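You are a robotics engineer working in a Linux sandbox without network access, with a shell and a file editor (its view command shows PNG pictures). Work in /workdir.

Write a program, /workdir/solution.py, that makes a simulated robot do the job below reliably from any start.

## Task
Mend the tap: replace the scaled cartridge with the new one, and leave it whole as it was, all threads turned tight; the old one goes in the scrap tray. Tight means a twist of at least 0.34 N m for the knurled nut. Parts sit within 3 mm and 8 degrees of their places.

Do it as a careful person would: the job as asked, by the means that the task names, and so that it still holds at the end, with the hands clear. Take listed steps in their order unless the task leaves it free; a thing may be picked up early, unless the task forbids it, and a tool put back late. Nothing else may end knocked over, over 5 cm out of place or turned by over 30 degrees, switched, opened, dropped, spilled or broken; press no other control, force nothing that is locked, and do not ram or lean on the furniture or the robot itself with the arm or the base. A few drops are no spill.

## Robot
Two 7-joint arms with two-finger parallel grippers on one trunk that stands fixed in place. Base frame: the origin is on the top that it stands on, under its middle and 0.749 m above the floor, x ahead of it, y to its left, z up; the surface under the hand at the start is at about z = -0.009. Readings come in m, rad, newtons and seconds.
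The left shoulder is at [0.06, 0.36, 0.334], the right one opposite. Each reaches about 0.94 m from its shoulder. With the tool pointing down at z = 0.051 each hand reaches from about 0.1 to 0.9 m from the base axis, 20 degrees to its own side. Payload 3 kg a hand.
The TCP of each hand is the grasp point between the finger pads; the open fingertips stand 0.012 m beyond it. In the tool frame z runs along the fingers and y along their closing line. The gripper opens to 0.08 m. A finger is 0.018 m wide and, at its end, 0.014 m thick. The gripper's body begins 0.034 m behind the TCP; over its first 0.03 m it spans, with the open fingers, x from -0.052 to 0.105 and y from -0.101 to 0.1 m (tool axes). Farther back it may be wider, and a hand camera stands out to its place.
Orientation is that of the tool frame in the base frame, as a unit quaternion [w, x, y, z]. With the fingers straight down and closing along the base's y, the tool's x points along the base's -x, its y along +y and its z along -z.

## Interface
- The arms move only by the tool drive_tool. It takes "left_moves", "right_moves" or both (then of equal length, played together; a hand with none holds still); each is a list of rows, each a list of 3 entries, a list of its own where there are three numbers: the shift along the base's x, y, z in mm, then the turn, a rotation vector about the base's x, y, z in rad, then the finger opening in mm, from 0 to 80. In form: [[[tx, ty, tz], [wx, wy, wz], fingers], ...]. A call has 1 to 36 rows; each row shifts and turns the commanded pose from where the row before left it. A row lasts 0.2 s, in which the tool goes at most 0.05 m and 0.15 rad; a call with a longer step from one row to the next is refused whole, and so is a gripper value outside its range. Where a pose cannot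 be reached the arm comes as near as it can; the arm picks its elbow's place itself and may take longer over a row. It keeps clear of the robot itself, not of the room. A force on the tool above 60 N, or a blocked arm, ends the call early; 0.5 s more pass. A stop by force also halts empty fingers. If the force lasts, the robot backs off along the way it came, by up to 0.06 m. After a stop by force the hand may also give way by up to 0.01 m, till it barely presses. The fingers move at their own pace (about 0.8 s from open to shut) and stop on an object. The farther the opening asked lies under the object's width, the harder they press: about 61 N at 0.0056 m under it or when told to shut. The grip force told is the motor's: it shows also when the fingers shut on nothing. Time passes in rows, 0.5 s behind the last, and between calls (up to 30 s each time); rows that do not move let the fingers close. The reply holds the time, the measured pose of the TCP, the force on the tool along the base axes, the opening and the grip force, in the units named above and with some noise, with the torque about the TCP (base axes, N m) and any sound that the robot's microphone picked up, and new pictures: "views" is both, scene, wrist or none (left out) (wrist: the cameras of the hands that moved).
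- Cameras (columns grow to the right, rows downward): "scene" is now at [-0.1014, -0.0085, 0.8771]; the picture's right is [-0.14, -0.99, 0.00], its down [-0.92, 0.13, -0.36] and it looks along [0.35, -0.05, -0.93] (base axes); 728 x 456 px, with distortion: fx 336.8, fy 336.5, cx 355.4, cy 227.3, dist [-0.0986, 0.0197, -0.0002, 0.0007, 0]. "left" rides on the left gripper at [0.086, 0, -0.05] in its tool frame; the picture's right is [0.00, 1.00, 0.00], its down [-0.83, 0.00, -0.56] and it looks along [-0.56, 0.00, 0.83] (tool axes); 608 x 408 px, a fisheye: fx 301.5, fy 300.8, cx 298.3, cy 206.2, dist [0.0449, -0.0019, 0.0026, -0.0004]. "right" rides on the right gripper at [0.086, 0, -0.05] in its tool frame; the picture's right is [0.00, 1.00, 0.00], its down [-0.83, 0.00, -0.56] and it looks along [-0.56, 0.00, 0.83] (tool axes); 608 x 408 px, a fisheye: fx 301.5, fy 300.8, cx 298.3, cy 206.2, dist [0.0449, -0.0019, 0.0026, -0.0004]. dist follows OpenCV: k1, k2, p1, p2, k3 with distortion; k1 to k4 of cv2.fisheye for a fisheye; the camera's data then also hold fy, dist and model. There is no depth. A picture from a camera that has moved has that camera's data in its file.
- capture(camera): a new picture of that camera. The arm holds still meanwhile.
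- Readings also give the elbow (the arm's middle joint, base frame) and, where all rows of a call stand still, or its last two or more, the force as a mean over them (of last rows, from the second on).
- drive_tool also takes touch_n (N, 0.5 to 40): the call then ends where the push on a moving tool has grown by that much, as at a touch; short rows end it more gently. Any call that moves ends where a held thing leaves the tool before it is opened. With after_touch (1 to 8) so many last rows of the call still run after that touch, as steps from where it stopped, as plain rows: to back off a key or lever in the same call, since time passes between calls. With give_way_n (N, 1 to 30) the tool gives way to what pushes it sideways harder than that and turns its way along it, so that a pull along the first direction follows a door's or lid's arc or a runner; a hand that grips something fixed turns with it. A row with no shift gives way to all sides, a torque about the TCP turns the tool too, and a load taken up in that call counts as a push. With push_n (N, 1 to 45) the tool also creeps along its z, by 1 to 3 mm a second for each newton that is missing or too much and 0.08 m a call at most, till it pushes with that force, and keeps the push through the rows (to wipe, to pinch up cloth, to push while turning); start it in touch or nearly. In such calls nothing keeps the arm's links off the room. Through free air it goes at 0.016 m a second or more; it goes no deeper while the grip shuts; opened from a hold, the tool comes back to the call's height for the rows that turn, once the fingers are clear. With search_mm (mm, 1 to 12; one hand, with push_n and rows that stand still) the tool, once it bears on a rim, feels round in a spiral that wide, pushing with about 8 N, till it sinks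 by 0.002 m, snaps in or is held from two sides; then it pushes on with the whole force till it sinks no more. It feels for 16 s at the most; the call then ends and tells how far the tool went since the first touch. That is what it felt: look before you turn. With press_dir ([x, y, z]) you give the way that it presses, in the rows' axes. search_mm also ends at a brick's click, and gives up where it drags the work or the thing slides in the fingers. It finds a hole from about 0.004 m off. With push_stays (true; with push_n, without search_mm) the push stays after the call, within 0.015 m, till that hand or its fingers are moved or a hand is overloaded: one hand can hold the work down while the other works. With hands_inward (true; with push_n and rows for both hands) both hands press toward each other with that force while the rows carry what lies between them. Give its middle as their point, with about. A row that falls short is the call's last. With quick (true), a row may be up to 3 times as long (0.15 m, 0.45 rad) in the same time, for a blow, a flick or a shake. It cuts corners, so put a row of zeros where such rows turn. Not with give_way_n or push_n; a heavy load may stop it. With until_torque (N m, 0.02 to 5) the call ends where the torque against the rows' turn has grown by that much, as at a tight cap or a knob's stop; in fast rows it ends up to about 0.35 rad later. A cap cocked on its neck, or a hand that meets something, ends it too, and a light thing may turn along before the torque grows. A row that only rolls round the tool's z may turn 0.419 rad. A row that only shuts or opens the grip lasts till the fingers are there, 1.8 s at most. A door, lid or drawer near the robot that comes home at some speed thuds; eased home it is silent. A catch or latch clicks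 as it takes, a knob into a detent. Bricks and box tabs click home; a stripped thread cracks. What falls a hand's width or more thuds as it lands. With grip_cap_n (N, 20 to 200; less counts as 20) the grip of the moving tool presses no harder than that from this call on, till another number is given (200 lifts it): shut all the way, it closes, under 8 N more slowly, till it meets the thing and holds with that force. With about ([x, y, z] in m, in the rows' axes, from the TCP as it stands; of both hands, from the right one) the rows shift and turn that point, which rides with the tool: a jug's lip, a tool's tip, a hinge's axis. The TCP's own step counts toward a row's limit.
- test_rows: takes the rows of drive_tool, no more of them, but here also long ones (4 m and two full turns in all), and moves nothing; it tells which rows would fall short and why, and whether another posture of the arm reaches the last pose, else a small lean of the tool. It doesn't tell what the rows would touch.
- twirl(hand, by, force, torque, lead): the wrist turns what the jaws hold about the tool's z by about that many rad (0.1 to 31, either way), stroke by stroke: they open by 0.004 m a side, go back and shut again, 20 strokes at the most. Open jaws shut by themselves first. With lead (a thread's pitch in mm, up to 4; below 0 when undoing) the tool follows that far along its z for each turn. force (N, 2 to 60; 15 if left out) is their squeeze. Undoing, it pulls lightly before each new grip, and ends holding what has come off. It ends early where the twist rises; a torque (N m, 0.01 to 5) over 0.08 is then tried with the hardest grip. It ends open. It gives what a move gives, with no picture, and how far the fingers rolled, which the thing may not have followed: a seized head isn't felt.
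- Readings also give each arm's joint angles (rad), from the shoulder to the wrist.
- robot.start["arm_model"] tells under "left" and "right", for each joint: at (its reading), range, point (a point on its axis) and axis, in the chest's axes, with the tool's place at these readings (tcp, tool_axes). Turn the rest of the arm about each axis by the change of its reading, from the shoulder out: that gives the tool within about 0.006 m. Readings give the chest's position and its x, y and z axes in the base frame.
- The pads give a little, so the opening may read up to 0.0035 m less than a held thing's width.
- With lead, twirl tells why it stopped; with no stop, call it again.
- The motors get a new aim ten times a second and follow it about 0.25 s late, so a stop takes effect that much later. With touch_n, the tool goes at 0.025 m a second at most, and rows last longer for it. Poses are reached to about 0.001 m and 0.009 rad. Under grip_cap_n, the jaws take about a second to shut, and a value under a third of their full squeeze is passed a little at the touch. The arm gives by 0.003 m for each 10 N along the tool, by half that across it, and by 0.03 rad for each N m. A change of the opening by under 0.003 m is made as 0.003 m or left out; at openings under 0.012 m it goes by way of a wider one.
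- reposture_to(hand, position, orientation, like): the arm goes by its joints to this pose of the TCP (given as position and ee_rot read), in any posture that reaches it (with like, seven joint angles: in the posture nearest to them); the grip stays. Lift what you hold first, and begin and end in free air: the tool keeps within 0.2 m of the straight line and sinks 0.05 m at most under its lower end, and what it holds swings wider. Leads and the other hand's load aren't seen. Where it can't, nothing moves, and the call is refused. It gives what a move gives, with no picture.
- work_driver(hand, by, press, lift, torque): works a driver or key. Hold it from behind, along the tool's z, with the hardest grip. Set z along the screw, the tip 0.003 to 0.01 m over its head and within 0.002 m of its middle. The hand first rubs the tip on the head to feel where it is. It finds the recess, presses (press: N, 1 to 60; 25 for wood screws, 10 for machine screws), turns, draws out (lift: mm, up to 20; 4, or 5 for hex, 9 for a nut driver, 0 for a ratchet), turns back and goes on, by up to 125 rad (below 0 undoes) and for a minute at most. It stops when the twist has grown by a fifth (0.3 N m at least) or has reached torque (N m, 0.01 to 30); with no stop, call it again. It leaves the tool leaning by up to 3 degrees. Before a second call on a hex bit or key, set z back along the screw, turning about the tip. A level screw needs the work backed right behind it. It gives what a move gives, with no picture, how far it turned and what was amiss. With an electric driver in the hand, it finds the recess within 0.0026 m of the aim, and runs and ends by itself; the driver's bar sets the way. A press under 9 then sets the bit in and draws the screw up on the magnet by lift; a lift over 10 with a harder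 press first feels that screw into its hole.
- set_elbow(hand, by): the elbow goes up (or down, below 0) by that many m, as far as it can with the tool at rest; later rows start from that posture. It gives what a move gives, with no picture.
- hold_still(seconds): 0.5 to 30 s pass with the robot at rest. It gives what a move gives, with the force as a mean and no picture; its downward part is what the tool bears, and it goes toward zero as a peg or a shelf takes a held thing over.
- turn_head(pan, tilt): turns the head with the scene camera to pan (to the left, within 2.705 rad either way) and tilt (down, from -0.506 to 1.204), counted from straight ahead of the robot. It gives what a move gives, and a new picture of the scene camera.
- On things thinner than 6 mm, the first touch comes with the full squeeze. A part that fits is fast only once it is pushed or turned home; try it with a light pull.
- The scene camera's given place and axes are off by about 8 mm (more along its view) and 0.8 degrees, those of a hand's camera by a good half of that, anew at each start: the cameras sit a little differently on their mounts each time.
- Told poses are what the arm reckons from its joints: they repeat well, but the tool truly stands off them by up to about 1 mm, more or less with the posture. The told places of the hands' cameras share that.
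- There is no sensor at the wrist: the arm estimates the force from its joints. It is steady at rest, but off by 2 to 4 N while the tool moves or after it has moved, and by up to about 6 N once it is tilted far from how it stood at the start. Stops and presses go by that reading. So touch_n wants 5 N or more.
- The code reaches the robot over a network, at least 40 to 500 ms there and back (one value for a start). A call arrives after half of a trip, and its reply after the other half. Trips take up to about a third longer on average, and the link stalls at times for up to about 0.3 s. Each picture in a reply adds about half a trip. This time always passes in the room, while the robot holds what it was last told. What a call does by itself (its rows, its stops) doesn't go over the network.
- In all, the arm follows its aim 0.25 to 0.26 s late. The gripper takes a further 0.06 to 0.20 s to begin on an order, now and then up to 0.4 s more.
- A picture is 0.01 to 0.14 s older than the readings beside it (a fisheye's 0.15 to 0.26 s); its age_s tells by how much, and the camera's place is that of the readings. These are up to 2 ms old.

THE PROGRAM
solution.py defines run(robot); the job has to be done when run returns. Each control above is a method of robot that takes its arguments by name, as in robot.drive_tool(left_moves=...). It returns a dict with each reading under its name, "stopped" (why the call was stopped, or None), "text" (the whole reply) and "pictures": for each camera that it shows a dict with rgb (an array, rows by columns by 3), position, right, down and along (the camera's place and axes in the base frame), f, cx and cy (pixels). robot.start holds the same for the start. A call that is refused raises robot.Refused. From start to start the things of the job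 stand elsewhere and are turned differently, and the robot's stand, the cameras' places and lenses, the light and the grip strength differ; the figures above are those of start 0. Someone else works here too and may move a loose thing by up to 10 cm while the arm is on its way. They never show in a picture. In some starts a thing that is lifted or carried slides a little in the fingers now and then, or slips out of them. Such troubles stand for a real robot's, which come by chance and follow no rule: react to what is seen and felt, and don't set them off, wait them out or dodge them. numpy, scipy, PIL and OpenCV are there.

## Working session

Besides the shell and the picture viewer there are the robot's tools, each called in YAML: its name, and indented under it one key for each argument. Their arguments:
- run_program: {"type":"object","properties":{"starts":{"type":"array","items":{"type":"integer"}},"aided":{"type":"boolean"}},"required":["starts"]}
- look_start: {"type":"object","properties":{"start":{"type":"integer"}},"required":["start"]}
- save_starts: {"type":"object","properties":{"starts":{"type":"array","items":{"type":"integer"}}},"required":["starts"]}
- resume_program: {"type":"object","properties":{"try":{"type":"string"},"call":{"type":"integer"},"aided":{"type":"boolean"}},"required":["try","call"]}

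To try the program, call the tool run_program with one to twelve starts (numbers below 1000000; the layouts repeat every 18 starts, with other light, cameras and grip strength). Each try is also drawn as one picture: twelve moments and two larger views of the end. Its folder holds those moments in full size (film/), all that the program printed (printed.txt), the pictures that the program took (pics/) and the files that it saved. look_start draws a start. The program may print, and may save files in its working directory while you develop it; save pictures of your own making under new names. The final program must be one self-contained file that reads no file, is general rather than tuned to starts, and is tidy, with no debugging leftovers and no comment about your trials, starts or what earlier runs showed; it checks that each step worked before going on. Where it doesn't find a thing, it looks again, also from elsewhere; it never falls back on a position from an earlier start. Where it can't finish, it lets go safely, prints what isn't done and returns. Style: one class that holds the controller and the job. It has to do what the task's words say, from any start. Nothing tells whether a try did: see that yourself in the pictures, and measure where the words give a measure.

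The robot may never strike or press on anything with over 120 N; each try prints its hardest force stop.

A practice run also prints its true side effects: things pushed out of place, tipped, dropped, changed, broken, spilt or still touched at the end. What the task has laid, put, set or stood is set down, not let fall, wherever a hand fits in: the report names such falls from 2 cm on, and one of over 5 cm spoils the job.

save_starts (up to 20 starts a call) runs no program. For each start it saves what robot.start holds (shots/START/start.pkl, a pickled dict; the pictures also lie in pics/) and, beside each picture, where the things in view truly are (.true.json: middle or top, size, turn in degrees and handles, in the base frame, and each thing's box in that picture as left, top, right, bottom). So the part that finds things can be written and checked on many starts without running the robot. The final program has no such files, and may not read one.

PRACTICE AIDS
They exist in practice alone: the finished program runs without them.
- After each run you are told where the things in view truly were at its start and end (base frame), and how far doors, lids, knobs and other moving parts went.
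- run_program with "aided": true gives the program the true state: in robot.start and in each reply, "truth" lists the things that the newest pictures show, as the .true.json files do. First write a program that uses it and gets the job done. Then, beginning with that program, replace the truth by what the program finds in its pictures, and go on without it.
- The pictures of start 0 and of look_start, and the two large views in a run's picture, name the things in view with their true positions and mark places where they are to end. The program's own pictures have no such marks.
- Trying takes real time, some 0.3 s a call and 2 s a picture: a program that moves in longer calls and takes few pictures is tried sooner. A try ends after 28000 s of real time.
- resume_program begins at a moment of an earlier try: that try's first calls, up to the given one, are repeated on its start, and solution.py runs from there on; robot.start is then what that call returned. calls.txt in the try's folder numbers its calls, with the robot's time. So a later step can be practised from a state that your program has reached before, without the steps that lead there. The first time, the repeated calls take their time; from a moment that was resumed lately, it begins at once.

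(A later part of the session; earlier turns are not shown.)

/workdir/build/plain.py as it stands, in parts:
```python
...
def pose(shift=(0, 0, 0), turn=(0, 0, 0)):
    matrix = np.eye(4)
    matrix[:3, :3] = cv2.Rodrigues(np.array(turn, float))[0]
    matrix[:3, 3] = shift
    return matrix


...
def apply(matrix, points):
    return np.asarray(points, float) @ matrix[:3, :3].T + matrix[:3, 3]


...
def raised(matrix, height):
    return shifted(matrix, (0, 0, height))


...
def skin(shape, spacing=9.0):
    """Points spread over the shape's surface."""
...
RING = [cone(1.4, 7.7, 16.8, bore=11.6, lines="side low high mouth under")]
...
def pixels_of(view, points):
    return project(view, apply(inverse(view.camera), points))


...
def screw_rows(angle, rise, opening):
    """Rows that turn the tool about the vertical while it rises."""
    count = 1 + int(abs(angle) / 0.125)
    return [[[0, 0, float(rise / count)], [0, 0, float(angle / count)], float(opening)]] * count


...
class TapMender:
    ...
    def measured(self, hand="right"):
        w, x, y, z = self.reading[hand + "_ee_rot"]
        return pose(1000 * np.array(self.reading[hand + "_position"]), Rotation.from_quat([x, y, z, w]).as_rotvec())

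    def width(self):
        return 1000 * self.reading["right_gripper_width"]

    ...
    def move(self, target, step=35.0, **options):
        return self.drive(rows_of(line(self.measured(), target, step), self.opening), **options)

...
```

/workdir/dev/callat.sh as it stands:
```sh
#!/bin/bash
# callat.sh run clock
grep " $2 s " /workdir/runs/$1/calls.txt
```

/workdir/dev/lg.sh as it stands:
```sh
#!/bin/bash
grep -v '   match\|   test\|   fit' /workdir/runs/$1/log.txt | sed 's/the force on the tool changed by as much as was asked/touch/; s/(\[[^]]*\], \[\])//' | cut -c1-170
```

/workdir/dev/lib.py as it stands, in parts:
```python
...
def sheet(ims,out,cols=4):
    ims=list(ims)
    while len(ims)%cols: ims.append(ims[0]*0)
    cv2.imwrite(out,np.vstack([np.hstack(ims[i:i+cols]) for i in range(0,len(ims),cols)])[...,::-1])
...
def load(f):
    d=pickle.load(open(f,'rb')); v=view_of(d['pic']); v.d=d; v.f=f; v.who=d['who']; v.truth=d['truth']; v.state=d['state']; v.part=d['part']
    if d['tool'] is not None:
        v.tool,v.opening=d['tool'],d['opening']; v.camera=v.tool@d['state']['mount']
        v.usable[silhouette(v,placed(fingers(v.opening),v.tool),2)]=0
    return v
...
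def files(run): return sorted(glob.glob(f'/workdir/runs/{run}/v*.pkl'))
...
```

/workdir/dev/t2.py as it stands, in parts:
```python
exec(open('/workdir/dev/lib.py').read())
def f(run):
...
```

View /workdir/runs/059_start98/film.png

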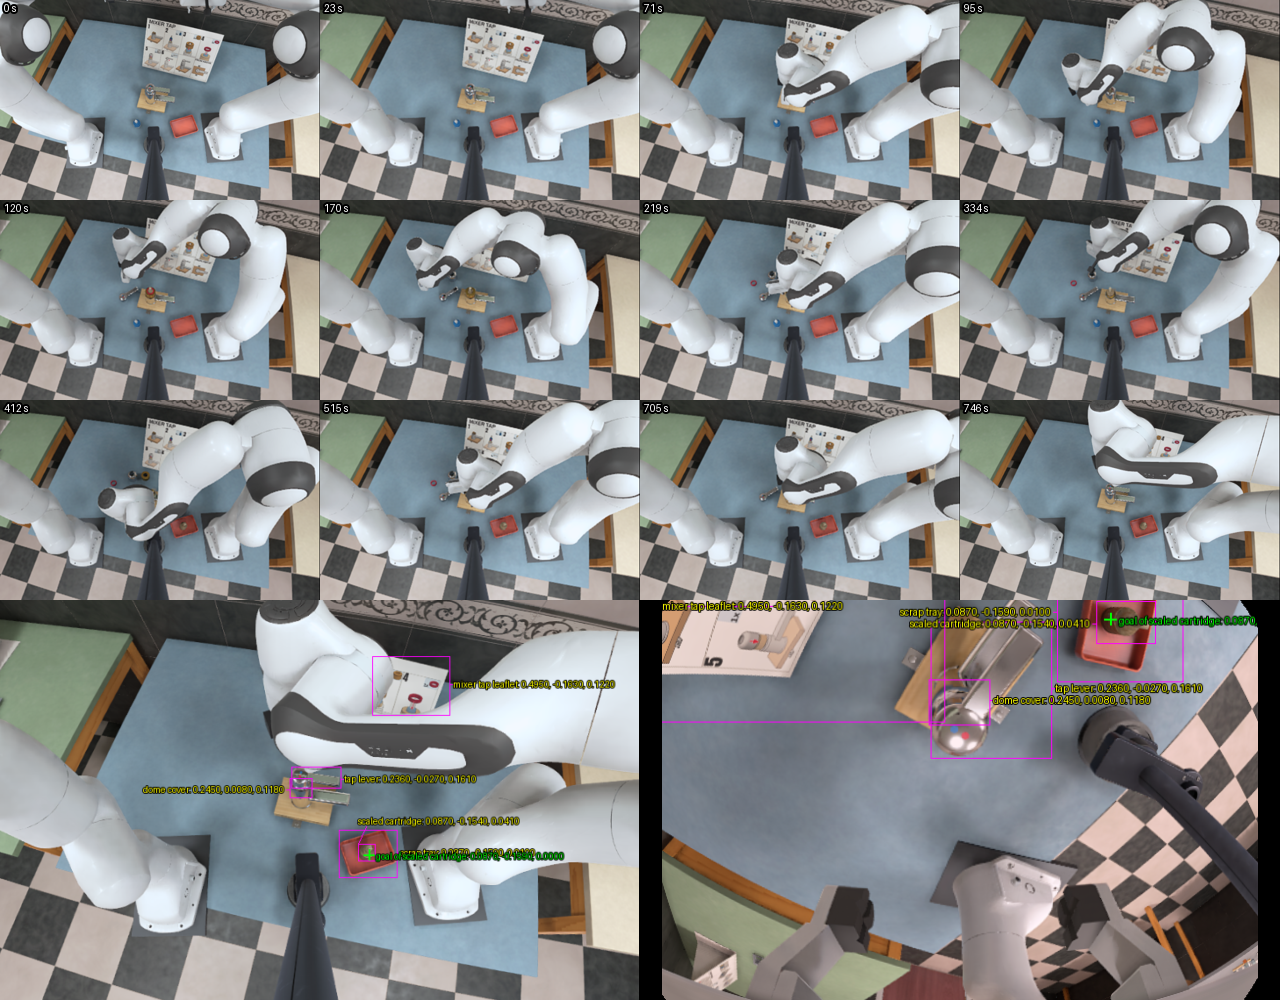

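View /workdir/runs/059_start106/film.png

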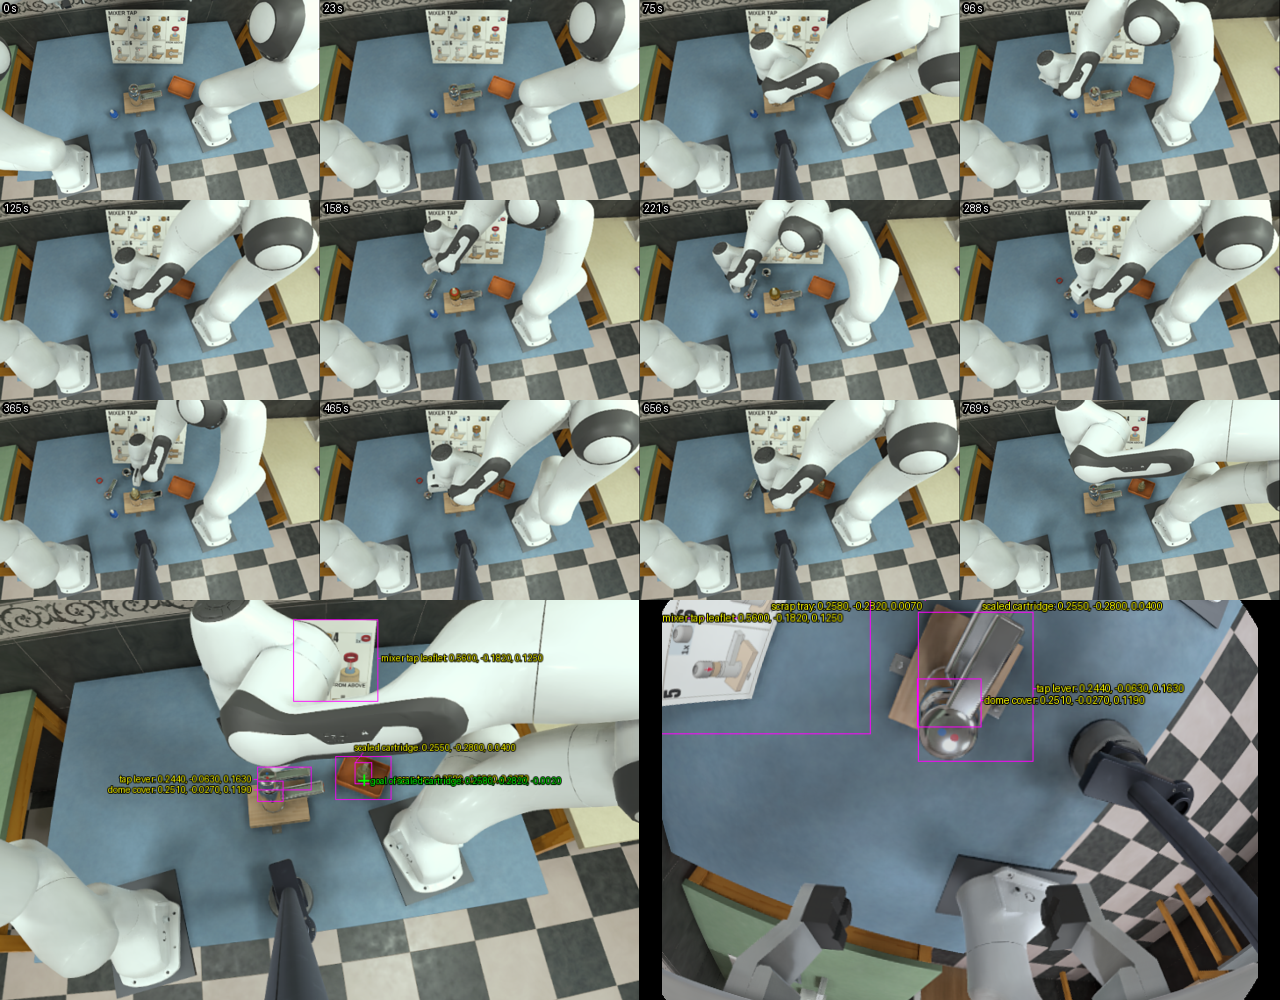

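```bash
cd /workdir; ls runs/059_start98 runs/059_start98/film; grep -v "drive_tool$\|test_rows$" runs/059_start98/calls.txt | head -20; grep -h "passed its limit" runs/04[1459]*/log.txt runs/03[359]*/log.txt | grep -v Trouble | cut -c1-210
```

```text
runs/059_start98:
calls.txt
film
film.png
pics
printed.txt
solution.py

runs/059_start98/film:
00_0s.png
01_23s.png
02_71s.png
03_95s.png
04_120s.png
05_170s.png
06_219s.png
07_334s.png
08_412s.png
09_515s.png
10_705s.png
11_746s.png
3 12.7 s reposture_to
5 14.2 s capture
168 406.7 s reposture_to
192 459.7 s reposture_to
 679.9 insert>press_dome>rise>move [265.8, 36.0, 149.0] h88.5 l0.2 F[-1.6, -2.8, 3.9] Tz-0.06 w25.8 ['stopped in row 2 : the force on the tool passed its limit at 79 N (the readings are from after the stop)']
 518.9 insert>screw_on>regrip_nut>shut_on_nut>set_fingers [271.5, 76.0, 143.9] h-150.6 l0.2 F[-0.4, -1.9, -1.3] Tz0.01 w50.4 ['stopped in row 1 : the force on the tool passed its limit at 60 N (the readings are
 444.1 insert [268.1, 82.8, 134.6] h171.2 l0.2 F[-0.3, -0.4, 0.8] Tz0.01 w9.6 ['the right tool went since the first touch: [0.0002, -0.0001, 0.0]', 'stopped in row 3 : the force on the tool passed its limit at 
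 142.3 set_down>leave>rock_loose [428.2, 33.5, 15.0] h80.0 l3.5 F[-0.2, 1.4, -1.0] Tz-0.15 w64.8 ['stopped in row 9 : the force on the tool passed its limit at 60 N (the readings are from after the stop)']
 144.8 set_down>leave>let_go>set_fingers [428.4, 33.5, 15.2] h79.9 l3.4 F[-1.2, 1.4, -1.8] Tz0.02 w80.0 ['stopped in row 1 : the force on the tool passed its limit at 60 N (the readings are from after the stop)
 468.4 insert>screw_on>regrip_nut [247.4, 152.1, 120.0] h93.5 l0.6 F[0.8, -0.2, -1.8] Tz-0.04 w58.5 ['stopped in row 3 : the force on the tool passed its limit at 60 N (the readings are from after the stop)']
 418.3 set_down>lower>move [230.8, -175.4, 65.1] h159.7 l11.6 F[-0.6, 1.8, 1.0] Tz0.04 w9.9 ['stopped in row 12 : the force on the tool passed its limit at 66 N (the readings are from after the stop)']
 378.0 set_down>lower>move [91.5, -145.6, 70.4] h100.4 l20.5 F[1.1, 0.2, -1.2] Tz0.07 w9.9 ['stopped in row 17 : the force on the tool passed its limit at 60 N (the readings are from after the stop)']
 591.0 insert>press_dome [230.0, 120.4, 149.0] h113.7 l0.2 F[1.4, -1.4, 4.3] Tz0.18 w25.3 ['heard: snap', 'stopped in row 2 : the force on the tool passed its limit at 60 N (the readings are from after the stop
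 738.5 insert [269.3, 83.6, 145.2] h79.9 l0.6 F[0.4, -0.8, 1.0] Tz0.07 w42.6 ['the right tool went since the first touch: [0.0001, 0.0, -0.0146]', 'stopped in row 3 : the force on the tool passed its limit at 6
 324.9 set_down>lower>move [171.0, -158.0, 69.4] h-160.0 l19.8 F[-3.0, 1.9, 0.2] Tz0.01 w9.9 ['stopped in row 13 : the force on the tool passed its limit at 60 N (the readings are from after the stop)']
 648.3 insert>press_dome [268.4, 114.6, 151.2] h94.6 l0.2 F[-1.5, 2.6, 0.3] Tz0.08 w24.1 ['heard: snap', 'stopped in row 6 : the force on the tool passed its limit at 60 N (the readings are from after the stop)
 301.3 set_down>lower>move [296.2, -188.0, 72.2] h59.8 l1.0 F[-0.4, 0.4, -1.3] Tz0.13 w10.7 ['stopped in row 12 : the force on the tool passed its limit at 60 N (the readings are from after the stop)']
 605.9 insert>press_dome [236.9, -29.6, 152.3] h81.1 l0.2 F[-0.3, -3.5, -0.2] Tz0.10 w25.7 ['heard: snap', 'stopped in row 2 : the force on the tool passed its limit at 60 N (the readings are from after the sto
 498.1 insert [232.1, 63.2, 158.4] h-165.8 l0.7 F[-0.4, 0.1, -0.5] Tz0.04 w10.5 ['the right tool went since the first touch: [0.0002, -0.0005, -0.0002]', 'stopped in row 3 : the force on the tool passed its lim
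 692.3 insert>press_dome>rise>move [256.0, 80.5, 146.9] h88.4 l0.1 F[0.5, -2.6, 3.0] Tz0.20 w25.5 ['stopped in row 2 : the force on the tool passed its limit at 67 N (the readings are from after the stop)']
 338.1 set_down>lower>move [83.9, -155.4, 70.6] h100.2 l20.0 F[-1.8, 0.3, -0.5] Tz0.08 w10.1 ['stopped in row 12 : the force on the tool passed its limit at 60 N (the readings are from after the stop)']
```

```bash
cd /workdir && cp solution.py /tmp/final_059.py && ./mk
```

```text
1624 build/plain.py
```

run_program:
  starts: [98,107,108,109,110,111,112,113,114,115,116,117]
  aided: true

```text
start 98: the program ran to its end; ended at 897 s after 367 calls; force stops 0; side effects: none; picture: runs/060_start98/film.png
truly, at the start (base frame, m): new cartridge middle [0.112, 0.085, 0.037], turned 61.0 degrees; tap lever middle [0.236, -0.027, 0.161], turned -105.0 degrees; dome cover middle [0.245, 0.008, 0.118], turned -105.0 degrees; scrap top [0.087, -0.159, 0.0], turned -76.0 degrees; mixer tap leaflet middle [0.495, -0.163, 0.122], turned -109.0 degrees
truly, at the end (base frame, m): tap lever middle [0.236, -0.027, 0.161], turned -104.0 degrees; dome cover middle [0.245, 0.008, 0.118], turned 15.0 degrees; scaled cartridge middle [0.088, -0.161, 0.041], turned -80.0 degrees; scrap top [0.087, -0.159, 0.0], turned -76.0 degrees; mixer tap leaflet middle [0.495, -0.163, 0.122], turned -109.0 degrees; scrap tray middle [0.087, -0.159, 0.01], turned -76.0 degrees
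The nut bears 1.16 N m
Trouble* 661 insert>carry_over>travel heard: thud
Trouble: the dome cover slipped out of the fingers
Trouble* 685 approach>go_above>travel the right forearm leant on something, up to 78 N
Trouble* 685 approach>go_above>travel stopped in row 28 : the arm was blocked (forearm on something outside)
Trouble: the arm was stopped on its way
Trouble* 690 straighten_arm>travel the right forearm leant on something, up to 13 N
Trouble: the dome cover does not stand on the table
Trouble: the dome cover needs another grip
cpu 102 s, pictures 63

start 107: the program ran to its end; ended at 808 s after 337 calls; force stops 0; side effects: none; picture: runs/060_start107/film.png
truly, at the start (base frame, m): new cartridge middle [0.321, -0.13, 0.038], turned -159.0 degrees; tap lever middle [0.23, -0.067, 0.158], turned -99.0 degrees; dome cover middle [0.236, -0.033, 0.117], turned -99.0 degrees; scrap top [0.093, -0.15, 0.003], turned -95.0 degrees; mixer tap leaflet middle [0.519, -0.075, 0.13], turned -88.0 degrees
truly, at the end (base frame, m): new cartridge middle [0.236, -0.032, 0.122], turned -99.0 degrees; tap lever middle [0.23, -0.066, 0.158], turned -99.0 degrees; dome cover middle [0.236, -0.033, 0.117], turned -99.0 degrees; scaled cartridge middle [0.087, -0.148, 0.042], turned -80.0 degrees; scrap top [0.093, -0.15, 0.003], turned -95.0 degrees; mixer tap leaflet middle [0.519, -0.075, 0.13], turned -88.0 degrees; scrap tray middle [0.093, -0.15, 0.013], turned -95.0 degrees
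The nut bears 1.15 N m
cpu 51 s, pictures 50

start 108: the program ran to its end; ended at 821 s after 344 calls; force stops 1, the hardest at 60 N; side effects: none; picture: runs/060_start108/film.png
truly, at the start (base frame, m): new cartridge middle [0.149, 0.172, 0.029], turned -23.0 degrees; tap lever middle [0.199, 0.005, 0.146], turned -85.0 degrees; dome cover middle [0.195, 0.039, 0.106], turned -85.0 degrees; scrap top [0.284, -0.26, -0.005], turned -102.0 degrees; mixer tap leaflet middle [0.381, 0.116, 0.132], turned -81.0 degrees
truly, at the end (base frame, m): tap lever middle [0.199, 0.005, 0.146], turned -83.0 degrees; dome cover middle [0.195, 0.039, 0.106], turned 125.0 degrees; scaled cartridge middle [0.285, -0.255, 0.033], turned -120.0 degrees; scrap top [0.285, -0.26, -0.005], turned -102.0 degrees; mixer tap leaflet middle [0.381, 0.116, 0.132], turned -81.0 degrees
Trouble* 117 set_down>carry_over>travel heard: thud
Trouble: the dome cover slipped out of the fingers
Trouble: the dome cover does not stand on the table
The nut bears 1.13 N m
Trouble* 773 insert>press_dome>press stopped in row 2 : the force on the tool passed its limit at 60 N (the re
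cpu 63 s, pictures 57

start 109: the program ran to its end; ended at 817 s after 361 calls; force stops 0; side effects: none; picture: runs/060_start109/film.png
truly, at the start (base frame, m): new cartridge middle [0.193, 0.189, 0.029], turned 167.0 degrees; tap lever middle [0.263, 0.049, 0.147], turned -99.0 degrees; dome cover middle [0.269, 0.082, 0.106], turned -99.0 degrees; scrap top [0.203, -0.19, -0.005], turned -98.0 degrees; mixer tap leaflet middle [0.597, 0.141, 0.121], turned -86.0 degrees
truly, at the end (base frame, m): new cartridge middle [0.269, 0.082, 0.111], turned -101.0 degrees; tap lever middle [0.262, 0.049, 0.147], turned -101.0 degrees; dome cover middle [0.269, 0.082, 0.106], turned -99.0 degrees; scaled cartridge middle [0.202, -0.189, 0.033], turned -141.0 degrees; scrap top [0.203, -0.19, -0.005], turned -98.0 degrees; mixer tap leaflet middle [0.597, 0.141, 0.121], turned -86.0 degrees; scrap tray middle [0.203, -0.19, 0.004], turned -98.0 degrees
Trouble* 319 set_down>carry_over>travel heard: thud
Trouble: the knurled nut slipped out of the fingers
Trouble: something is in the way under the old cartridge
Trouble: the old cartridge has turned too far in the fingers
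The nut bears 1.26 N m
cpu 69 s, pictures 53

start 110: the program ran to its end; ended at 756 s after 317 calls; force stops 1, the hardest at 60 N; side effects: none; picture: runs/060_start110/film.png
truly, at the start (base frame, m): new cartridge middle [0.249, 0.232, 0.036], turned 142.0 degrees; tap lever middle [0.236, 0.026, 0.164], turned -82.0 degrees; dome cover middle [0.231, 0.063, 0.12], turned -82.0 degrees; scrap top [0.221, -0.162, -0.002], turned -111.0 degrees; mixer tap leaflet middle [0.507, 0.044, 0.135], turned -73.0 degrees
truly, at the end (base frame, m): new cartridge middle [0.231, 0.063, 0.126], turned 97.0 degrees; tap lever middle [0.235, 0.026, 0.165], turned -83.0 degrees; dome cover middle [0.231, 0.063, 0.12], turned -82.0 degrees; scaled cartridge middle [0.213, -0.157, 0.04], turned -100.0 degrees; scrap top [0.221, -0.162, -0.002], turned -111.0 degrees; mixer tap leaflet middle [0.507, 0.044, 0.135], turned -73.0 degrees; scrap tray middle [0.221, -0.162, 0.008], turned -111.0 degrees
Trouble* 374 set_down>lower>move stopped in row 14 : the force on the tool passed its limit at 60 N (the readi
The nut bears 1.17 N m
cpu 54 s, pictures 50

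start 111: the program ran to its end; ended at 789 s after 303 calls; force stops 0; side effects: none; picture: runs/060_start111/film.png
truly, at the start (base frame, m): new cartridge middle [0.172, 0.089, 0.038], turned -75.0 degrees; tap lever middle [0.26, 0.081, 0.158], turned -105.0 degrees; dome cover middle [0.269, 0.115, 0.116], turned -105.0 degrees; scrap top [0.159, -0.18, 0.002], turned -127.0 degrees; mixer tap leaflet middle [0.492, 0.125, 0.14], turned -107.0 degrees
truly, at the end (base frame, m): new cartridge middle [0.268, 0.115, 0.122], turned 75.0 degrees; tap lever middle [0.259, 0.081, 0.158], turned -105.0 degrees; dome cover middle [0.269, 0.115, 0.116], turned -105.0 degrees; scaled cartridge middle [0.155, -0.179, 0.042], turned -100.0 degrees; scrap top [0.159, -0.18, 0.002], turned -127.0 degrees; mixer tap leaflet middle [0.492, 0.125, 0.14], turned -107.0 degrees
The nut bears 1.03 N m
cpu 57 s, pictures 49

start 112: the program ran to its end; ended at 716 s after 315 calls; force stops 0; side effects: none; picture: runs/060_start112/film.png
truly, at the start (base frame, m): new cartridge middle [0.084, 0.171, 0.032], turned 148.0 degrees; tap lever middle [0.255, 0.117, 0.151], turned -82.0 degrees; dome cover middle [0.25, 0.151, 0.11], turned -82.0 degrees; scrap top [0.17, -0.087, -0.004], turned -115.0 degrees; mixer tap leaflet middle [0.544, 0.267, 0.126], turned -64.0 degrees
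truly, at the end (base frame, m): new cartridge middle [0.249, 0.151, 0.115], turned 98.0 degrees; tap lever middle [0.254, 0.117, 0.151], turned -82.0 degrees; dome cover middle [0.25, 0.151, 0.11], turned -82.0 degrees; scaled cartridge middle [0.167, -0.089, 0.035], turned -80.0 degrees; scrap top [0.17, -0.087, -0.004], turned -115.0 degrees; mixer tap leaflet middle [0.544, 0.267, 0.126], turned -64.0 degrees; scrap tray middle [0.17, -0.087, 0.006], turned -115.0 degrees
The nut bears 1.30 N m
cpu 52 s, pictures 49

start 113: the program ran to its end; ended at 693 s after 301 calls; force stops 0; side effects: none; picture: runs/060_start113/film.png
truly, at the start (base frame, m): new cartridge middle [0.242, 0.225, 0.038], turned -68.0 degrees; tap lever middle [0.255, 0.058, 0.161], turned -88.0 degrees; dome cover middle [0.253, 0.093, 0.118], turned -88.0 degrees; scrap top [0.265, -0.113, 0.001], turned -92.0 degrees; mixer tap leaflet middle [0.547, -0.025, 0.126], turned -74.0 degrees
truly, at the end (base frame, m): new cartridge middle [0.253, 0.093, 0.124], turned -87.0 degrees; tap lever middle [0.255, 0.058, 0.161], turned -87.0 degrees; dome cover middle [0.253, 0.093, 0.118], turned -89.0 degrees; scaled cartridge middle [0.254, -0.115, 0.042], turned -100.0 degrees; scrap top [0.265, -0.113, 0.001], turned -92.0 degrees; scrap tray middle [0.265, -0.113, 0.011], turned -92.0 degrees; mixer tap leaflet middle [0.547, -0.025, 0.126], turned -74.0 degrees
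The nut bears 1.16 N m
cpu 53 s, pictures 50

start 114: the program ran to its end; ended at 778 s after 382 calls; force stops 0; side effects: none; picture: runs/060_start114/film.png
truly, at the start (base frame, m): new cartridge middle [0.105, 0.221, 0.037], turned -12.0 degrees; tap lever middle [0.247, 0.014, 0.154], turned -85.0 degrees; dome cover middle [0.244, 0.048, 0.113], turned -85.0 degrees; scrap top [0.359, -0.157, 0.003], turned -101.0 degrees; mixer tap leaflet middle [0.531, -0.01, 0.138], turned -84.0 degrees
truly, at the end (base frame, m): tap lever middle [0.247, 0.014, 0.154], turned -84.0 degrees; dome cover middle [0.244, 0.048, 0.113], turned -85.0 degrees; scaled cartridge middle [0.357, -0.155, 0.041], turned -120.0 degrees; scrap top [0.359, -0.156, 0.003], turned -101.0 degrees; mixer tap leaflet middle [0.531, -0.01, 0.138], turned -84.0 degrees; scrap tray middle [0.359, -0.156, 0.013], turned -101.0 degrees
Trouble: the new cartridge needs another grip
The nut bears 0.93 N m
cpu 84 s, pictures 53

start 115: the program ran to its end; ended at 881 s after 345 calls; force stops 0; side effects: none; picture: runs/060_start115/film.png
truly, at the start (base frame, m): new cartridge middle [0.324, 0.289, 0.03], turned -94.0 degrees; tap lever middle [0.254, 0.043, 0.153], turned -92.0 degrees; dome cover middle [0.255, 0.078, 0.111], turned -92.0 degrees; scrap top [0.167, -0.11, -0.006], turned -122.0 degrees; mixer tap leaflet middle [0.529, 0.001, 0.124], turned -82.0 degrees
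truly, at the end (base frame, m): new cartridge middle [0.255, 0.079, 0.116], turned -93.0 degrees; tap lever middle [0.253, 0.043, 0.153], turned -93.0 degrees; dome cover middle [0.255, 0.078, 0.111], turned -92.0 degrees; scaled cartridge middle [0.172, -0.107, 0.034], turned -80.0 degrees; scrap top [0.167, -0.11, -0.006], turned -122.0 degrees; mixer tap leaflet middle [0.529, 0.001, 0.124], turned -82.0 degrees; scrap tray middle [0.167, -0.11, 0.003], turned -122.0 degrees
Trouble: the dome cover slipped out of the fingers
Trouble: the knurled nut slipped out of the fingers
The nut bears 1.03 N m
cpu 65 s, pictures 54

start 116: the program ran to its end; ended at 691 s after 295 calls; force stops 0; side effects: none; picture: runs/060_start116/film.png
truly, at the start (base frame, m): new cartridge middle [0.112, 0.085, 0.037], turned 61.0 degrees; tap lever middle [0.236, -0.027, 0.161], turned -105.0 degrees; dome cover middle [0.245, 0.008, 0.118], turned -105.0 degrees; scrap top [0.087, -0.159, 0.0], turned -76.0 degrees; mixer tap leaflet middle [0.495, -0.163, 0.122], turned -109.0 degrees
truly, at the end (base frame, m): tap lever middle [0.236, -0.027, 0.161], turned -104.0 degrees; dome cover middle [0.245, 0.008, 0.118], turned -105.0 degrees; scaled cartridge middle [0.083, -0.155, 0.041], turned -80.0 degrees; scrap top [0.087, -0.159, 0.0], turned -76.0 degrees; mixer tap leaflet middle [0.495, -0.163, 0.122], turned -109.0 degrees; scrap tray middle [0.087, -0.159, 0.01], turned -76.0 degrees
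The nut bears 1.02 N m
cpu 53 s, pictures 49

start 117: the program ran to its end; ended at 860 s after 347 calls; force stops 0; side effects: none; picture: runs/060_start117/film.png
truly, at the start (base frame, m): new cartridge middle [0.27, 0.258, 0.035], turned 139.0 degrees; tap lever middle [0.253, 0.091, 0.155], turned -87.0 degrees; dome cover middle [0.252, 0.126, 0.114], turned -87.0 degrees; scrap top [0.233, -0.179, -0.001], turned -102.0 degrees; mixer tap leaflet middle [0.475, 0.131, 0.133], turned -94.0 degrees
truly, at the end (base frame, m): new cartridge middle [0.252, 0.127, 0.119], turned 92.0 degrees; scald stop ring middle [0.345, 0.134, 0.0], turned 72.0 degrees; tap lever middle [0.412, -0.388, 0.013], turned -137.0 degrees; knurled nut middle [0.252, 0.126, 0.107], turned 75.0 degrees; dome cover middle [0.541, -0.303, 0.019], turned -140.0 degrees; scaled cartridge middle [0.222, -0.18, 0.039], turned 0.0 degrees; scrap top [0.233, -0.179, -0.001], turned -102.0 degrees; mixer tap leaflet middle [0.475, 0.131, 0.133], turned -94.0 degrees
The nut bears 1.15 N m
Trouble* 614 insert>carry_over>travel heard: thud
Trouble: the stop ring slipped out of the fingers
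Trouble: the hand could not get at the stop ring
Trouble: the fingers missed the stop ring
Not done: put the stop ring on
cpu 175 s, pictures 57
```

```bash
cd /workdir; grep -v '   match\|   test\|   fit' runs/060_start98/log.txt | grep -B12 -A16 -m1 "leant" | cut -c1-230; echo ======; dev/lg.sh 060_start117 | grep -A48 -m1 "heard: thud"
```

```text
 655.3 pick>set_fingers [396.7, 111.7, 33.8] h79.7 l0.4 F[-0.8, 0.3, 1.0] Tz-0.09 w52.1 
   grip force 15.9
 657.1 pick>take>rise>move [396.7, 111.6, 49.4] h79.7 l0.2 F[-1.0, -1.2, -0.7] Tz-0.06 w51.9 
 658.3 lift_clear>rise>move [396.3, 111.7, 63.6] h79.7 l0.4 F[0.1, -0.7, -1.6] Tz-0.05 w51.9 
 661.0 insert>carry_over>travel [368.0, 91.7, 202.6] h82.8 l0.5 F[-0.8, -0.9, 0.8] Tz-0.01 w43.0 ([0.611, 0.18, 0.365, 2.218, -0.087, 0.75, -0.414], ['heard: thud', 'stopped in row 8 : the held thing left the tool'])
Trouble* 661 insert>carry_over>travel heard: thud
 662.3 insert>carry_over>travel>let_go>set_fingers [368.0, 91.7, 202.6] h82.9 l0.5 F[-0.9, -0.5, 0.9] Tz-0.01 w78.5 ([0.611, 0.178, 0.365, 2.218, -0.087, 0.75, -0.414], [])
Trouble: the dome cover slipped out of the fingers
 666.1 approach>go_above>travel [367.0, 91.7, 96.1] h132.6 l0.2 F[-1.7, -1.0, 0.4] Tz0.13 w78.5 ([0.56, 0.422, 0.394, 2.225, -0.316, 0.545, -1.119], [])
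 667.1 approach>look [367.0, 91.7, 96.1] h132.6 l0.2 F[-1.8, -1.8, 0.1] Tz0.16 w78.5 
   SEE ground v[45] dome cover 0.15 [344.7, 76.3, 24.4] l90 ('TRUE', [0.428, 0.038, 0.027], 130)
   SEE ground v[45] dome cover 0.63 [438.2, 59.1, 21.4] l180 ('TRUE', [0.428, 0.038, 0.027], 130)
 684.9 approach>go_above>travel [439.7, 63.6, 102.4] h2.9 l31.9 F[-0.2, -0.6, 0.8] Tz0.19 w78.5 ([1.824, 0.649, -0.873, 2.372, 0.065, 0.023, 1.026], ['the right forearm leant on something, up to 78 N', 'hardest press of base, trun
Trouble* 685 approach>go_above>travel the right forearm leant on something, up to 78 N
Trouble* 685 approach>go_above>travel stopped in row 28 : the arm was blocked (forearm on something outside)
Trouble: the arm was stopped on its way
 690.1 straighten_arm>travel [244.8, 6.5, 376.6] h108.4 l0.3 F[-1.0, 0.3, -1.4] Tz-0.02 w78.5 ([2.096, -0.707, -0.824, 2.386, -0.518, 1.318, -0.342], ['the right forearm leant on something, up to 13 N', 'hardest press of base, tru
Trouble* 690 straighten_arm>travel the right forearm leant on something, up to 13 N
 692.6 straighten_arm>align_arm [245.0, 6.2, 376.1] h108.6 l0.1 F[-1.8, 0.0, -0.5] Tz0.05 w78.5 ([1.127, -0.452, -0.021, 2.416, -0.012, 1.178, -0.78], ['hardest press of base, trunk or arm so far: 73 N'])
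 707.3 approach>go_above>travel [438.8, 59.7, 92.3] h2.6 l31.6 F[0.5, -0.1, 0.2] Tz0.07 w78.5 ([0.925, 0.419, -0.096, 2.234, -1.325, 0.358, 2.037], ['hardest press of base, trunk or arm so far: 73 N'])
 708.3 approach>look [438.7, 59.5, 92.4] h2.6 l31.6 F[0.5, -0.1, 0.1] Tz0.07 w78.5 ['hardest press of base, trunk or arm so far: 73 N']
   SEE ground v[46] dome cover 0.49 [437.2, 58.9, 21.0] l180 ('TRUE', [0.428, 0.038, 0.027], 130)
 720.1 pick>move [436.9, 59.0, 82.7] h2.6 l31.6 F[1.3, 1.9, -0.6] Tz0.01 w78.5 ['hardest press of base, trunk or arm so far: 73 N']
 724.4 pick>lower>move [437.0, 58.9, 29.3] h3.1 l31.4 F[-0.1, -0.3, 1.0] Tz0.17 w78.5 ['hardest press of base, trunk or arm so far: 73 N']
 727.2 pick>set_fingers [437.2, 58.9, 29.3] h3.1 l31.4 F[-0.3, -0.3, 1.3] Tz0.18 w52.9 ['hardest press of base, trunk or arm so far: 73 N']
   grip force 16.6
 728.8 pick>take>rise>move [436.6, 58.5, 45.1] h3.2 l31.4 F[0.3, 0.9, -0.9] Tz0.00 w52.9 ['hardest press of base, trunk or arm so far: 73 N']
 729.9 lift_clear>rise>move [437.4, 58.3, 59.4] h3.1 l31.4 F[-0.2, -0.2, 0.1] Tz0.03 w52.9 ['hardest press of base, trunk or arm so far: 73 N']
 737.2 set_down>carry_over>travel [395.2, 113.3, 91.0] h80.1 l59.9 F[0.7, -2.8, -0.7] Tz-0.06 w52.9 ([1.023, 1.161, 0.098, 0.929, -0.384, 2.068, -0.283], ['hardest press of base, trunk or arm so far: 73 N'])
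======
 614.1 insert>carry_over>travel [251.6, 126.0, 189.8] h82.7 l0.2 F[-0.7, -0.5, 0.1] Tz0.10 w16.7 ([0.728, 0.147, 0.466, 2.309, -0.101, 0.702, -0.176], ['heard: thud', 'st
Trouble* 614 insert>carry_over>travel heard: thud
 615.5 insert>carry_over>travel>let_go>set_fingers [251.4, 126.2, 189.8] h82.6 l0.1 F[-0.9, -0.4, -0.1] Tz0.14 w57.8 
Trouble: the stop ring slipped out of the fingers
 618.0 approach>go_above>travel [251.1, 125.9, 195.1] h143.0 l0.3 F[-0.7, 1.0, -0.1] Tz0.25 w57.8 
 618.8 approach>look [251.3, 126.2, 195.4] h142.8 l0.3 F[-0.7, 0.9, 0.6] Tz0.26 w57.8 
   SEE tap v[40] stop ring 0.29 [253.7, 125.0, 127.2] l48 ('TRUE', [0.345, 0.134, 0.0], 180)
 625.4 approach>search>lookouts>travel [244.7, 113.3, 252.8] h61.8 l20.1 F[-0.9, -0.3, 0.5] Tz0.25 w79.9 
 626.1 approach>search>lookouts>look [244.7, 113.2, 252.6] h61.8 l20.1 F[-0.6, -0.4, 0.3] Tz0.24 w79.9 
   SEE ground v[41] stop ring 0.73 [345.2, 133.4, -2.0] l0 ('TRUE', [0.345, 0.134, 0.0], 180)
 639.0 approach>lookouts>travel [359.0, 127.5, 252.4] h156.7 l20.0 F[-1.4, 0.0, -0.3] Tz0.16 w79.9 
 639.8 approach>lookouts>look [359.1, 127.6, 252.3] h156.6 l20.0 F[-1.5, -0.2, -0.4] Tz0.14 w79.9 
   SEE ground v[41, 42] stop ring 0.83 [345.2, 133.5, -2.0] l0 ('TRUE', [0.345, 0.134, 0.0], 180)
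Trouble: the hand could not get at the stop ring
 655.7 approach>go_above>travel [251.1, 126.0, 195.9] h52.9 l0.4 F[0.1, -1.2, 0.4] Tz0.31 w56.4 
 656.4 approach>look [251.1, 126.0, 195.8] h53.1 l0.4 F[0.0, -0.9, 0.5] Tz0.30 w56.4 
   SEE tap v[43] stop ring 0.34 [251.5, 126.1, 124.4] l1 ('TRUE', [0.345, 0.134, 0.0], 180)
 660.1 pick>move [250.9, 126.3, 188.0] h53.1 l0.2 F[-0.5, 1.3, 1.3] Tz0.37 w56.4 
 664.3 pick>lower>move [251.2, 126.4, 134.8] h53.1 l0.2 F[-0.7, 0.3, 0.8] Tz0.36 w56.4 
 666.0 pick>set_fingers [251.5, 126.3, 135.0] h53.0 l0.1 F[-1.2, 0.0, 1.3] Tz0.34 w22.4 
   grip force 50.7
 667.0 pick>set_fingers [251.5, 126.3, 135.0] h53.0 l0.1 F[-1.4, 0.2, 1.0] Tz0.34 w57.5 
 668.8 pick>rise>move [251.7, 125.5, 196.6] h53.1 l0.2 F[-1.3, 0.3, -1.2] Tz0.22 w57.5 
Trouble: the fingers missed the stop ring
 670.7 approach>go_above>travel [251.5, 126.4, 196.4] h93.1 l0.2 F[-0.1, -1.2, 0.2] Tz0.19 w57.5 
 671.4 approach>look [251.3, 126.5, 196.4] h92.9 l0.2 F[0.0, -1.3, 0.1] Tz0.18 w57.5 
   SEE tap v[44] stop ring 0.34 [251.8, 126.0, 124.0] l0 ('TRUE', [0.345, 0.134, 0.0], 180)
 675.2 pick>move [250.9, 125.8, 187.7] h93.4 l0.3 F[-0.1, 0.4, 1.2] Tz0.31 w57.5 
 679.4 pick>lower>move [251.5, 126.1, 133.9] h92.8 l0.2 F[-0.9, -0.9, 2.2] Tz0.17 w57.5 
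 680.5 pick>set_fingers [251.7, 126.1, 133.8] h92.8 l0.1 F[0.4, -1.9, 4.8] Tz0.38 w22.1 
   grip force 64.4
 681.7 pick>set_fingers [251.7, 126.1, 133.8] h92.8 l0.1 F[-0.7, -0.8, 2.5] Tz0.15 w58.1 
 683.4 pick>rise>move [251.5, 126.4, 195.7] h92.8 l0.3 F[-0.3, 0.2, 0.3] Tz0.10 w58.1 
Trouble: the fingers missed the stop ring
 687.1 approach>search>lookouts>travel [266.1, 122.5, 253.4] h165.1 l20.1 F[0.2, -0.1, 0.1] Tz0.30 w79.9 
 687.9 approach>search>lookouts>look [266.2, 122.5, 253.5] h165.0 l20.0 F[0.2, 0.3, -0.3] Tz0.28 w79.9 
   SEE ground v[45] stop ring 0.87 [345.1, 133.5, -2.0] l0 ('TRUE', [0.345, 0.134, 0.0], 180)
 701.0 approach>lookouts>travel [336.3, 121.4, 253.7] h53.2 l20.2 F[-2.0, -1.5, 1.4] Tz0.26 w79.9 
 701.8 approach>lookouts>look [336.3, 121.2, 253.5] h53.5 l20.3 F[-1.9, -1.3, 1.6] Tz0.26 w79.9 
   SEE ground v[45, 46] stop ring 0.90 [345.0, 133.5, -2.0] l0 ('TRUE', [0.345, 0.134, 0.0], 180)
Trouble: the hand could not get at the stop ring
 714.1 approach>go_above>travel [251.0, 125.9, 195.7] h53.0 l0.3 F[1.5, -1.4, 0.6] Tz0.11 w58.1 
 714.9 approach>look [251.1, 125.9, 195.5] h53.0 l0.3 F[1.5, -1.4, 0.6] Tz0.12 w58.1 
   SEE tap v[47] stop ring 0.34 [251.5, 126.1, 124.2] l0 ('TRUE', [0.345, 0.134, 0.0], 180)
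 718.2 pick>move [251.1, 125.7, 188.6] h53.0 l0.3 F[-0.2, -0.4, 0.2] Tz0.24 w58.1 
 722.5 pick>lower>move [252.0, 126.0, 132.8] h53.0 l0.3 F[-0.7, -1.1, 2.7] Tz0.30 w58.1 
 723.7 pick>set_fingers [251.6, 126.1, 132.9] h53.0 l0.3 F[0.2, -1.3, 1.5] Tz0.06 w22.4 
   grip force 64.4
 724.9 pick>set_fingers [251.6, 126.1, 132.8] h53.0 l0.3 F[-0.4, -1.4, 1.5] Tz0.20 w57.5 
```

```bash
cd /workdir && dev/callat.sh 060_start98 684.9; dev/callat.sh 060_start98 662.3; dev/callat.sh 060_start117 615.5; dev/callat.sh 049_start87 282.5;  dev/callat.sh 049_start87 261.4; cat > /tmp/h2.py <<'EOF'

def hook(j):
    def show(t): _print(t, j.reading['clock'], j.reading['right_position'], j.reading['right_joint angles'], j.reading['right_elbow'], [l for l in j.reading['text'].split('\n') if 'elbow' in l and not l.startswith(('left_','right_'))])
    j.opening = 0 if j.width() < 70 else 80
    show('start'); j.move(raised(j.measured(), 170)); j.move(raised(j.measured(), 1)); show('up')
    for _ in range(2):
        j.reading = j.robot.set_elbow(hand='right', by=0.3); show('elbow')
    j.move(raised(j.measured(), -150), 18); show('down')
    _print(j.robot.test_rows(right_moves=screw_rows(0.1,10,80)))
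_S.hook = hook
EOF
./mk /tmp/h2.py; python3 - <<'EOF'
exec(open('/workdir/dev/lib.py').read())
ims=[]
for f in files('060_start117'):
    v=load(f)
    if v.part=='stop ring' and v.lens['model']=='fisheye' and 'scald stop ring' in v.truth:
        t=v.truth['scald stop ring']; T=pose(np.array(t['centre'])*1000-[0,0,4.5])
        p=pixels_of(v,apply(T,skin(RING))); c=p.mean(0); k=200/(np.ptp(p,axis=0).max()+10)
        im=cv2.warpAffine(np.asarray(v.lens['rgb']),np.array([[-k,0,110+k*c[0]],[0,-k,110+k*c[1]]]),(220,220),flags=cv2.INTER_CUBIC); cv2.putText(im,f[-8:-4]+' tilt %d'%t['tilt'],(2,12),0,.45,(255,255,0)); ims.append(im)
sheet(ims[:12],'/tmp/r.png',6)
EOF
```

```text
281 684.9 s drive_tool
276 662.3 s drive_tool
264 615.5 s drive_tool
106 282.5 s drive_tool
97 261.4 s reposture_to
1624 build/plain.py
```

View /tmp/r.png

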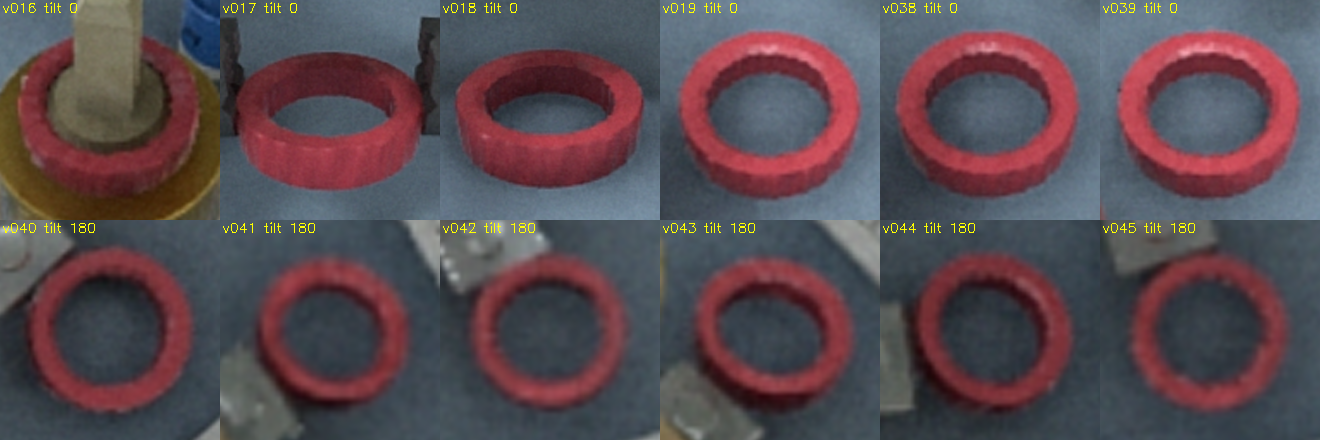

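resume_program:
  try: "060_start98"
  call: 281
  aided: true

```text
start 98: the program ran to its end; ended at 693 s after 6 calls; force stops 0; side effects: none; picture: runs/061_start98/film.png
truly, at the start (base frame, m): new cartridge middle [0.112, 0.085, 0.037], turned 61.0 degrees; tap lever middle [0.236, -0.027, 0.161], turned -105.0 degrees; dome cover middle [0.245, 0.008, 0.118], turned -105.0 degrees; scrap top [0.087, -0.159, 0.0], turned -76.0 degrees; mixer tap leaflet middle [0.495, -0.163, 0.122], turned -109.0 degrees
truly, at the end (base frame, m): 
start 684.9 [0.4393, 0.0636, 0.1025] [1.824, 0.649, -0.873, 2.372, 0.065, 0.023, 1.026] [0.0631, -0.1181, 0.5539] []
Trouble* 687 move the right forearm leant on something, up to 13 N
up 687.7 [0.4405, 0.0628, 0.2729] [2.426, 0.394, -1.545, 2.367, -0.072, 0.393, 0.974] [0.0208, -0.2169, 0.625] []
elbow 689.1 [0.4407, 0.0626, 0.2729] [2.4, 0.244, -1.532, 2.353, -0.403, 0.426, 1.21] [0.057, -0.246, 0.6401] []
elbow 690.3 [0.4406, 0.0629, 0.273] [2.347, 0.147, -1.478, 2.337, -0.586, 0.471, 1.337] [0.0809, -0.2642, 0.6462] []
down 692.9 [0.4402, 0.063, 0.1222] [1.798, 0.555, -0.911, 2.374, -0.307, 0.072, 1.299] [0.076, -0.141, 0.576] []
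{'stopped': None, 'text': 'every row is in reach', 'every row is in reach': '', 'truth': [], 'pictures': {}}
cpu 0 s, pictures 0
```

resume_program:
  try: "049_start87"
  call: 106
  aided: true

```text
start 87: the program ran to its end; ended at 291 s after 6 calls; force stops 0; side effects: mt dome is still touched; picture: runs/062_start87/film.png
truly, at the start (base frame, m): new cartridge middle [0.277, 0.119, 0.04], turned -94.0 degrees; tap lever middle [0.244, -0.03, 0.163], turned -96.0 degrees; dome cover middle [0.247, 0.005, 0.121], turned -96.0 degrees; scrap top [0.249, -0.196, 0.003], turned -69.0 degrees; mixer tap leaflet middle [0.483, -0.078, 0.132], turned -99.0 degrees; scrap tray middle [0.249, -0.196, 0.012], turned -69.0 degrees
truly, at the end (base frame, m): new cartridge middle [0.277, 0.119, 0.04], turned -94.0 degrees; scald stop ring middle [0.247, 0.005, 0.133], turned -96.0 degrees; tap lever middle [0.393, 0.214, 0.017], turned -73.0 degrees; knurled nut middle [0.247, 0.005, 0.114], turned -96.0 degrees; dome cover middle [0.41, -0.503, 0.076], turned -90.0 degrees; scaled cartridge middle [0.247, 0.005, 0.126], turned -96.0 degrees; scrap top [0.248, -0.197, 0.003], turned -69.0 degrees; scrap tray middle [0.248, -0.197, 0.012], turned -69.0 degrees; mixer tap leaflet middle [0.483, -0.078, 0.132], turned -99.0 degrees
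start 282.5 [0.4151, -0.5019, 0.0611] [-2.162, -0.543, 1.986, 2.74, 2.292, 0.644, -2.224] [0.2299, -0.243, 0.587] []
up 285.6 [0.4155, -0.5016, 0.2325] [-1.129, -0.665, 0.878, 2.902, 1.477, 0.606, -1.484] [0.052, -0.194, 0.615] []
elbow 287.3 [0.4152, -0.5019, 0.2325] [-0.595, -0.468, 0.358, 2.932, 1.23, 0.29, -1.368] [0.015, -0.295, 0.651] []
elbow 288.4 [0.4152, -0.5019, 0.2326] [-0.597, -0.468, 0.36, 2.93, 1.23, 0.291, -1.368] [0.015, -0.295, 0.651] []
down 291.0 [0.4159, -0.5025, 0.0816] [-0.581, 0.155, 0.246, 2.641, 2.468, 0.216, -2.787] [0.1781, -0.4141, 0.6341] []
{'stopped': None, 'text': 'every row is in reach', 'every row is in reach': '', 'truth': [{'name': 'new cartridge', 'centre': [0.277, 0.119, 0.04], 'size': [0.036, 0.041, 0.082], 'yaw': -94.0, 'tilt': 0, 'foot_top_z': [-0.001, 0.08]}, {'name': 'tap lever', 'centre': [0.393, 0.214, 0.017], 'size': [0.116, 0.045, 0.036], 'yaw': -73.0, 'tilt': 0, 'foot_top_z': [-0.001, 0.035]}, {'name': 'dome cover', 'centre': [0.41, -0.503, 0.076], 'size': [0.055, 0.055, 0.048], 'yaw': -90.0, 'tilt': 90, 'foot_top_z': [0.049, 0.104]}, {'name': 'scrap', 'top': [0.248, -0.197, 0.003], 'size': [0.123, 0.092], 'yaw': -69.0}, {'name': 'scrap tray', 'centre': [0.248, -0.197, 0.012], 'size': [0.129, 0.098, 0.027], 'yaw': -69.0, 'tilt': 0, 'foot_top_z': [-0.001, 0.026]}, {'name': 'mixer tap leaflet', 'centre': [0.483, -0.078, 0.132], 'size': [0.422, 0.193, 0.266], 'yaw': -99.0, 'tilt': 0, 'foot_top_z': [-0.001, 0.265]}], 'pictures': {}}
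cpu 0 s, pictures 0
```

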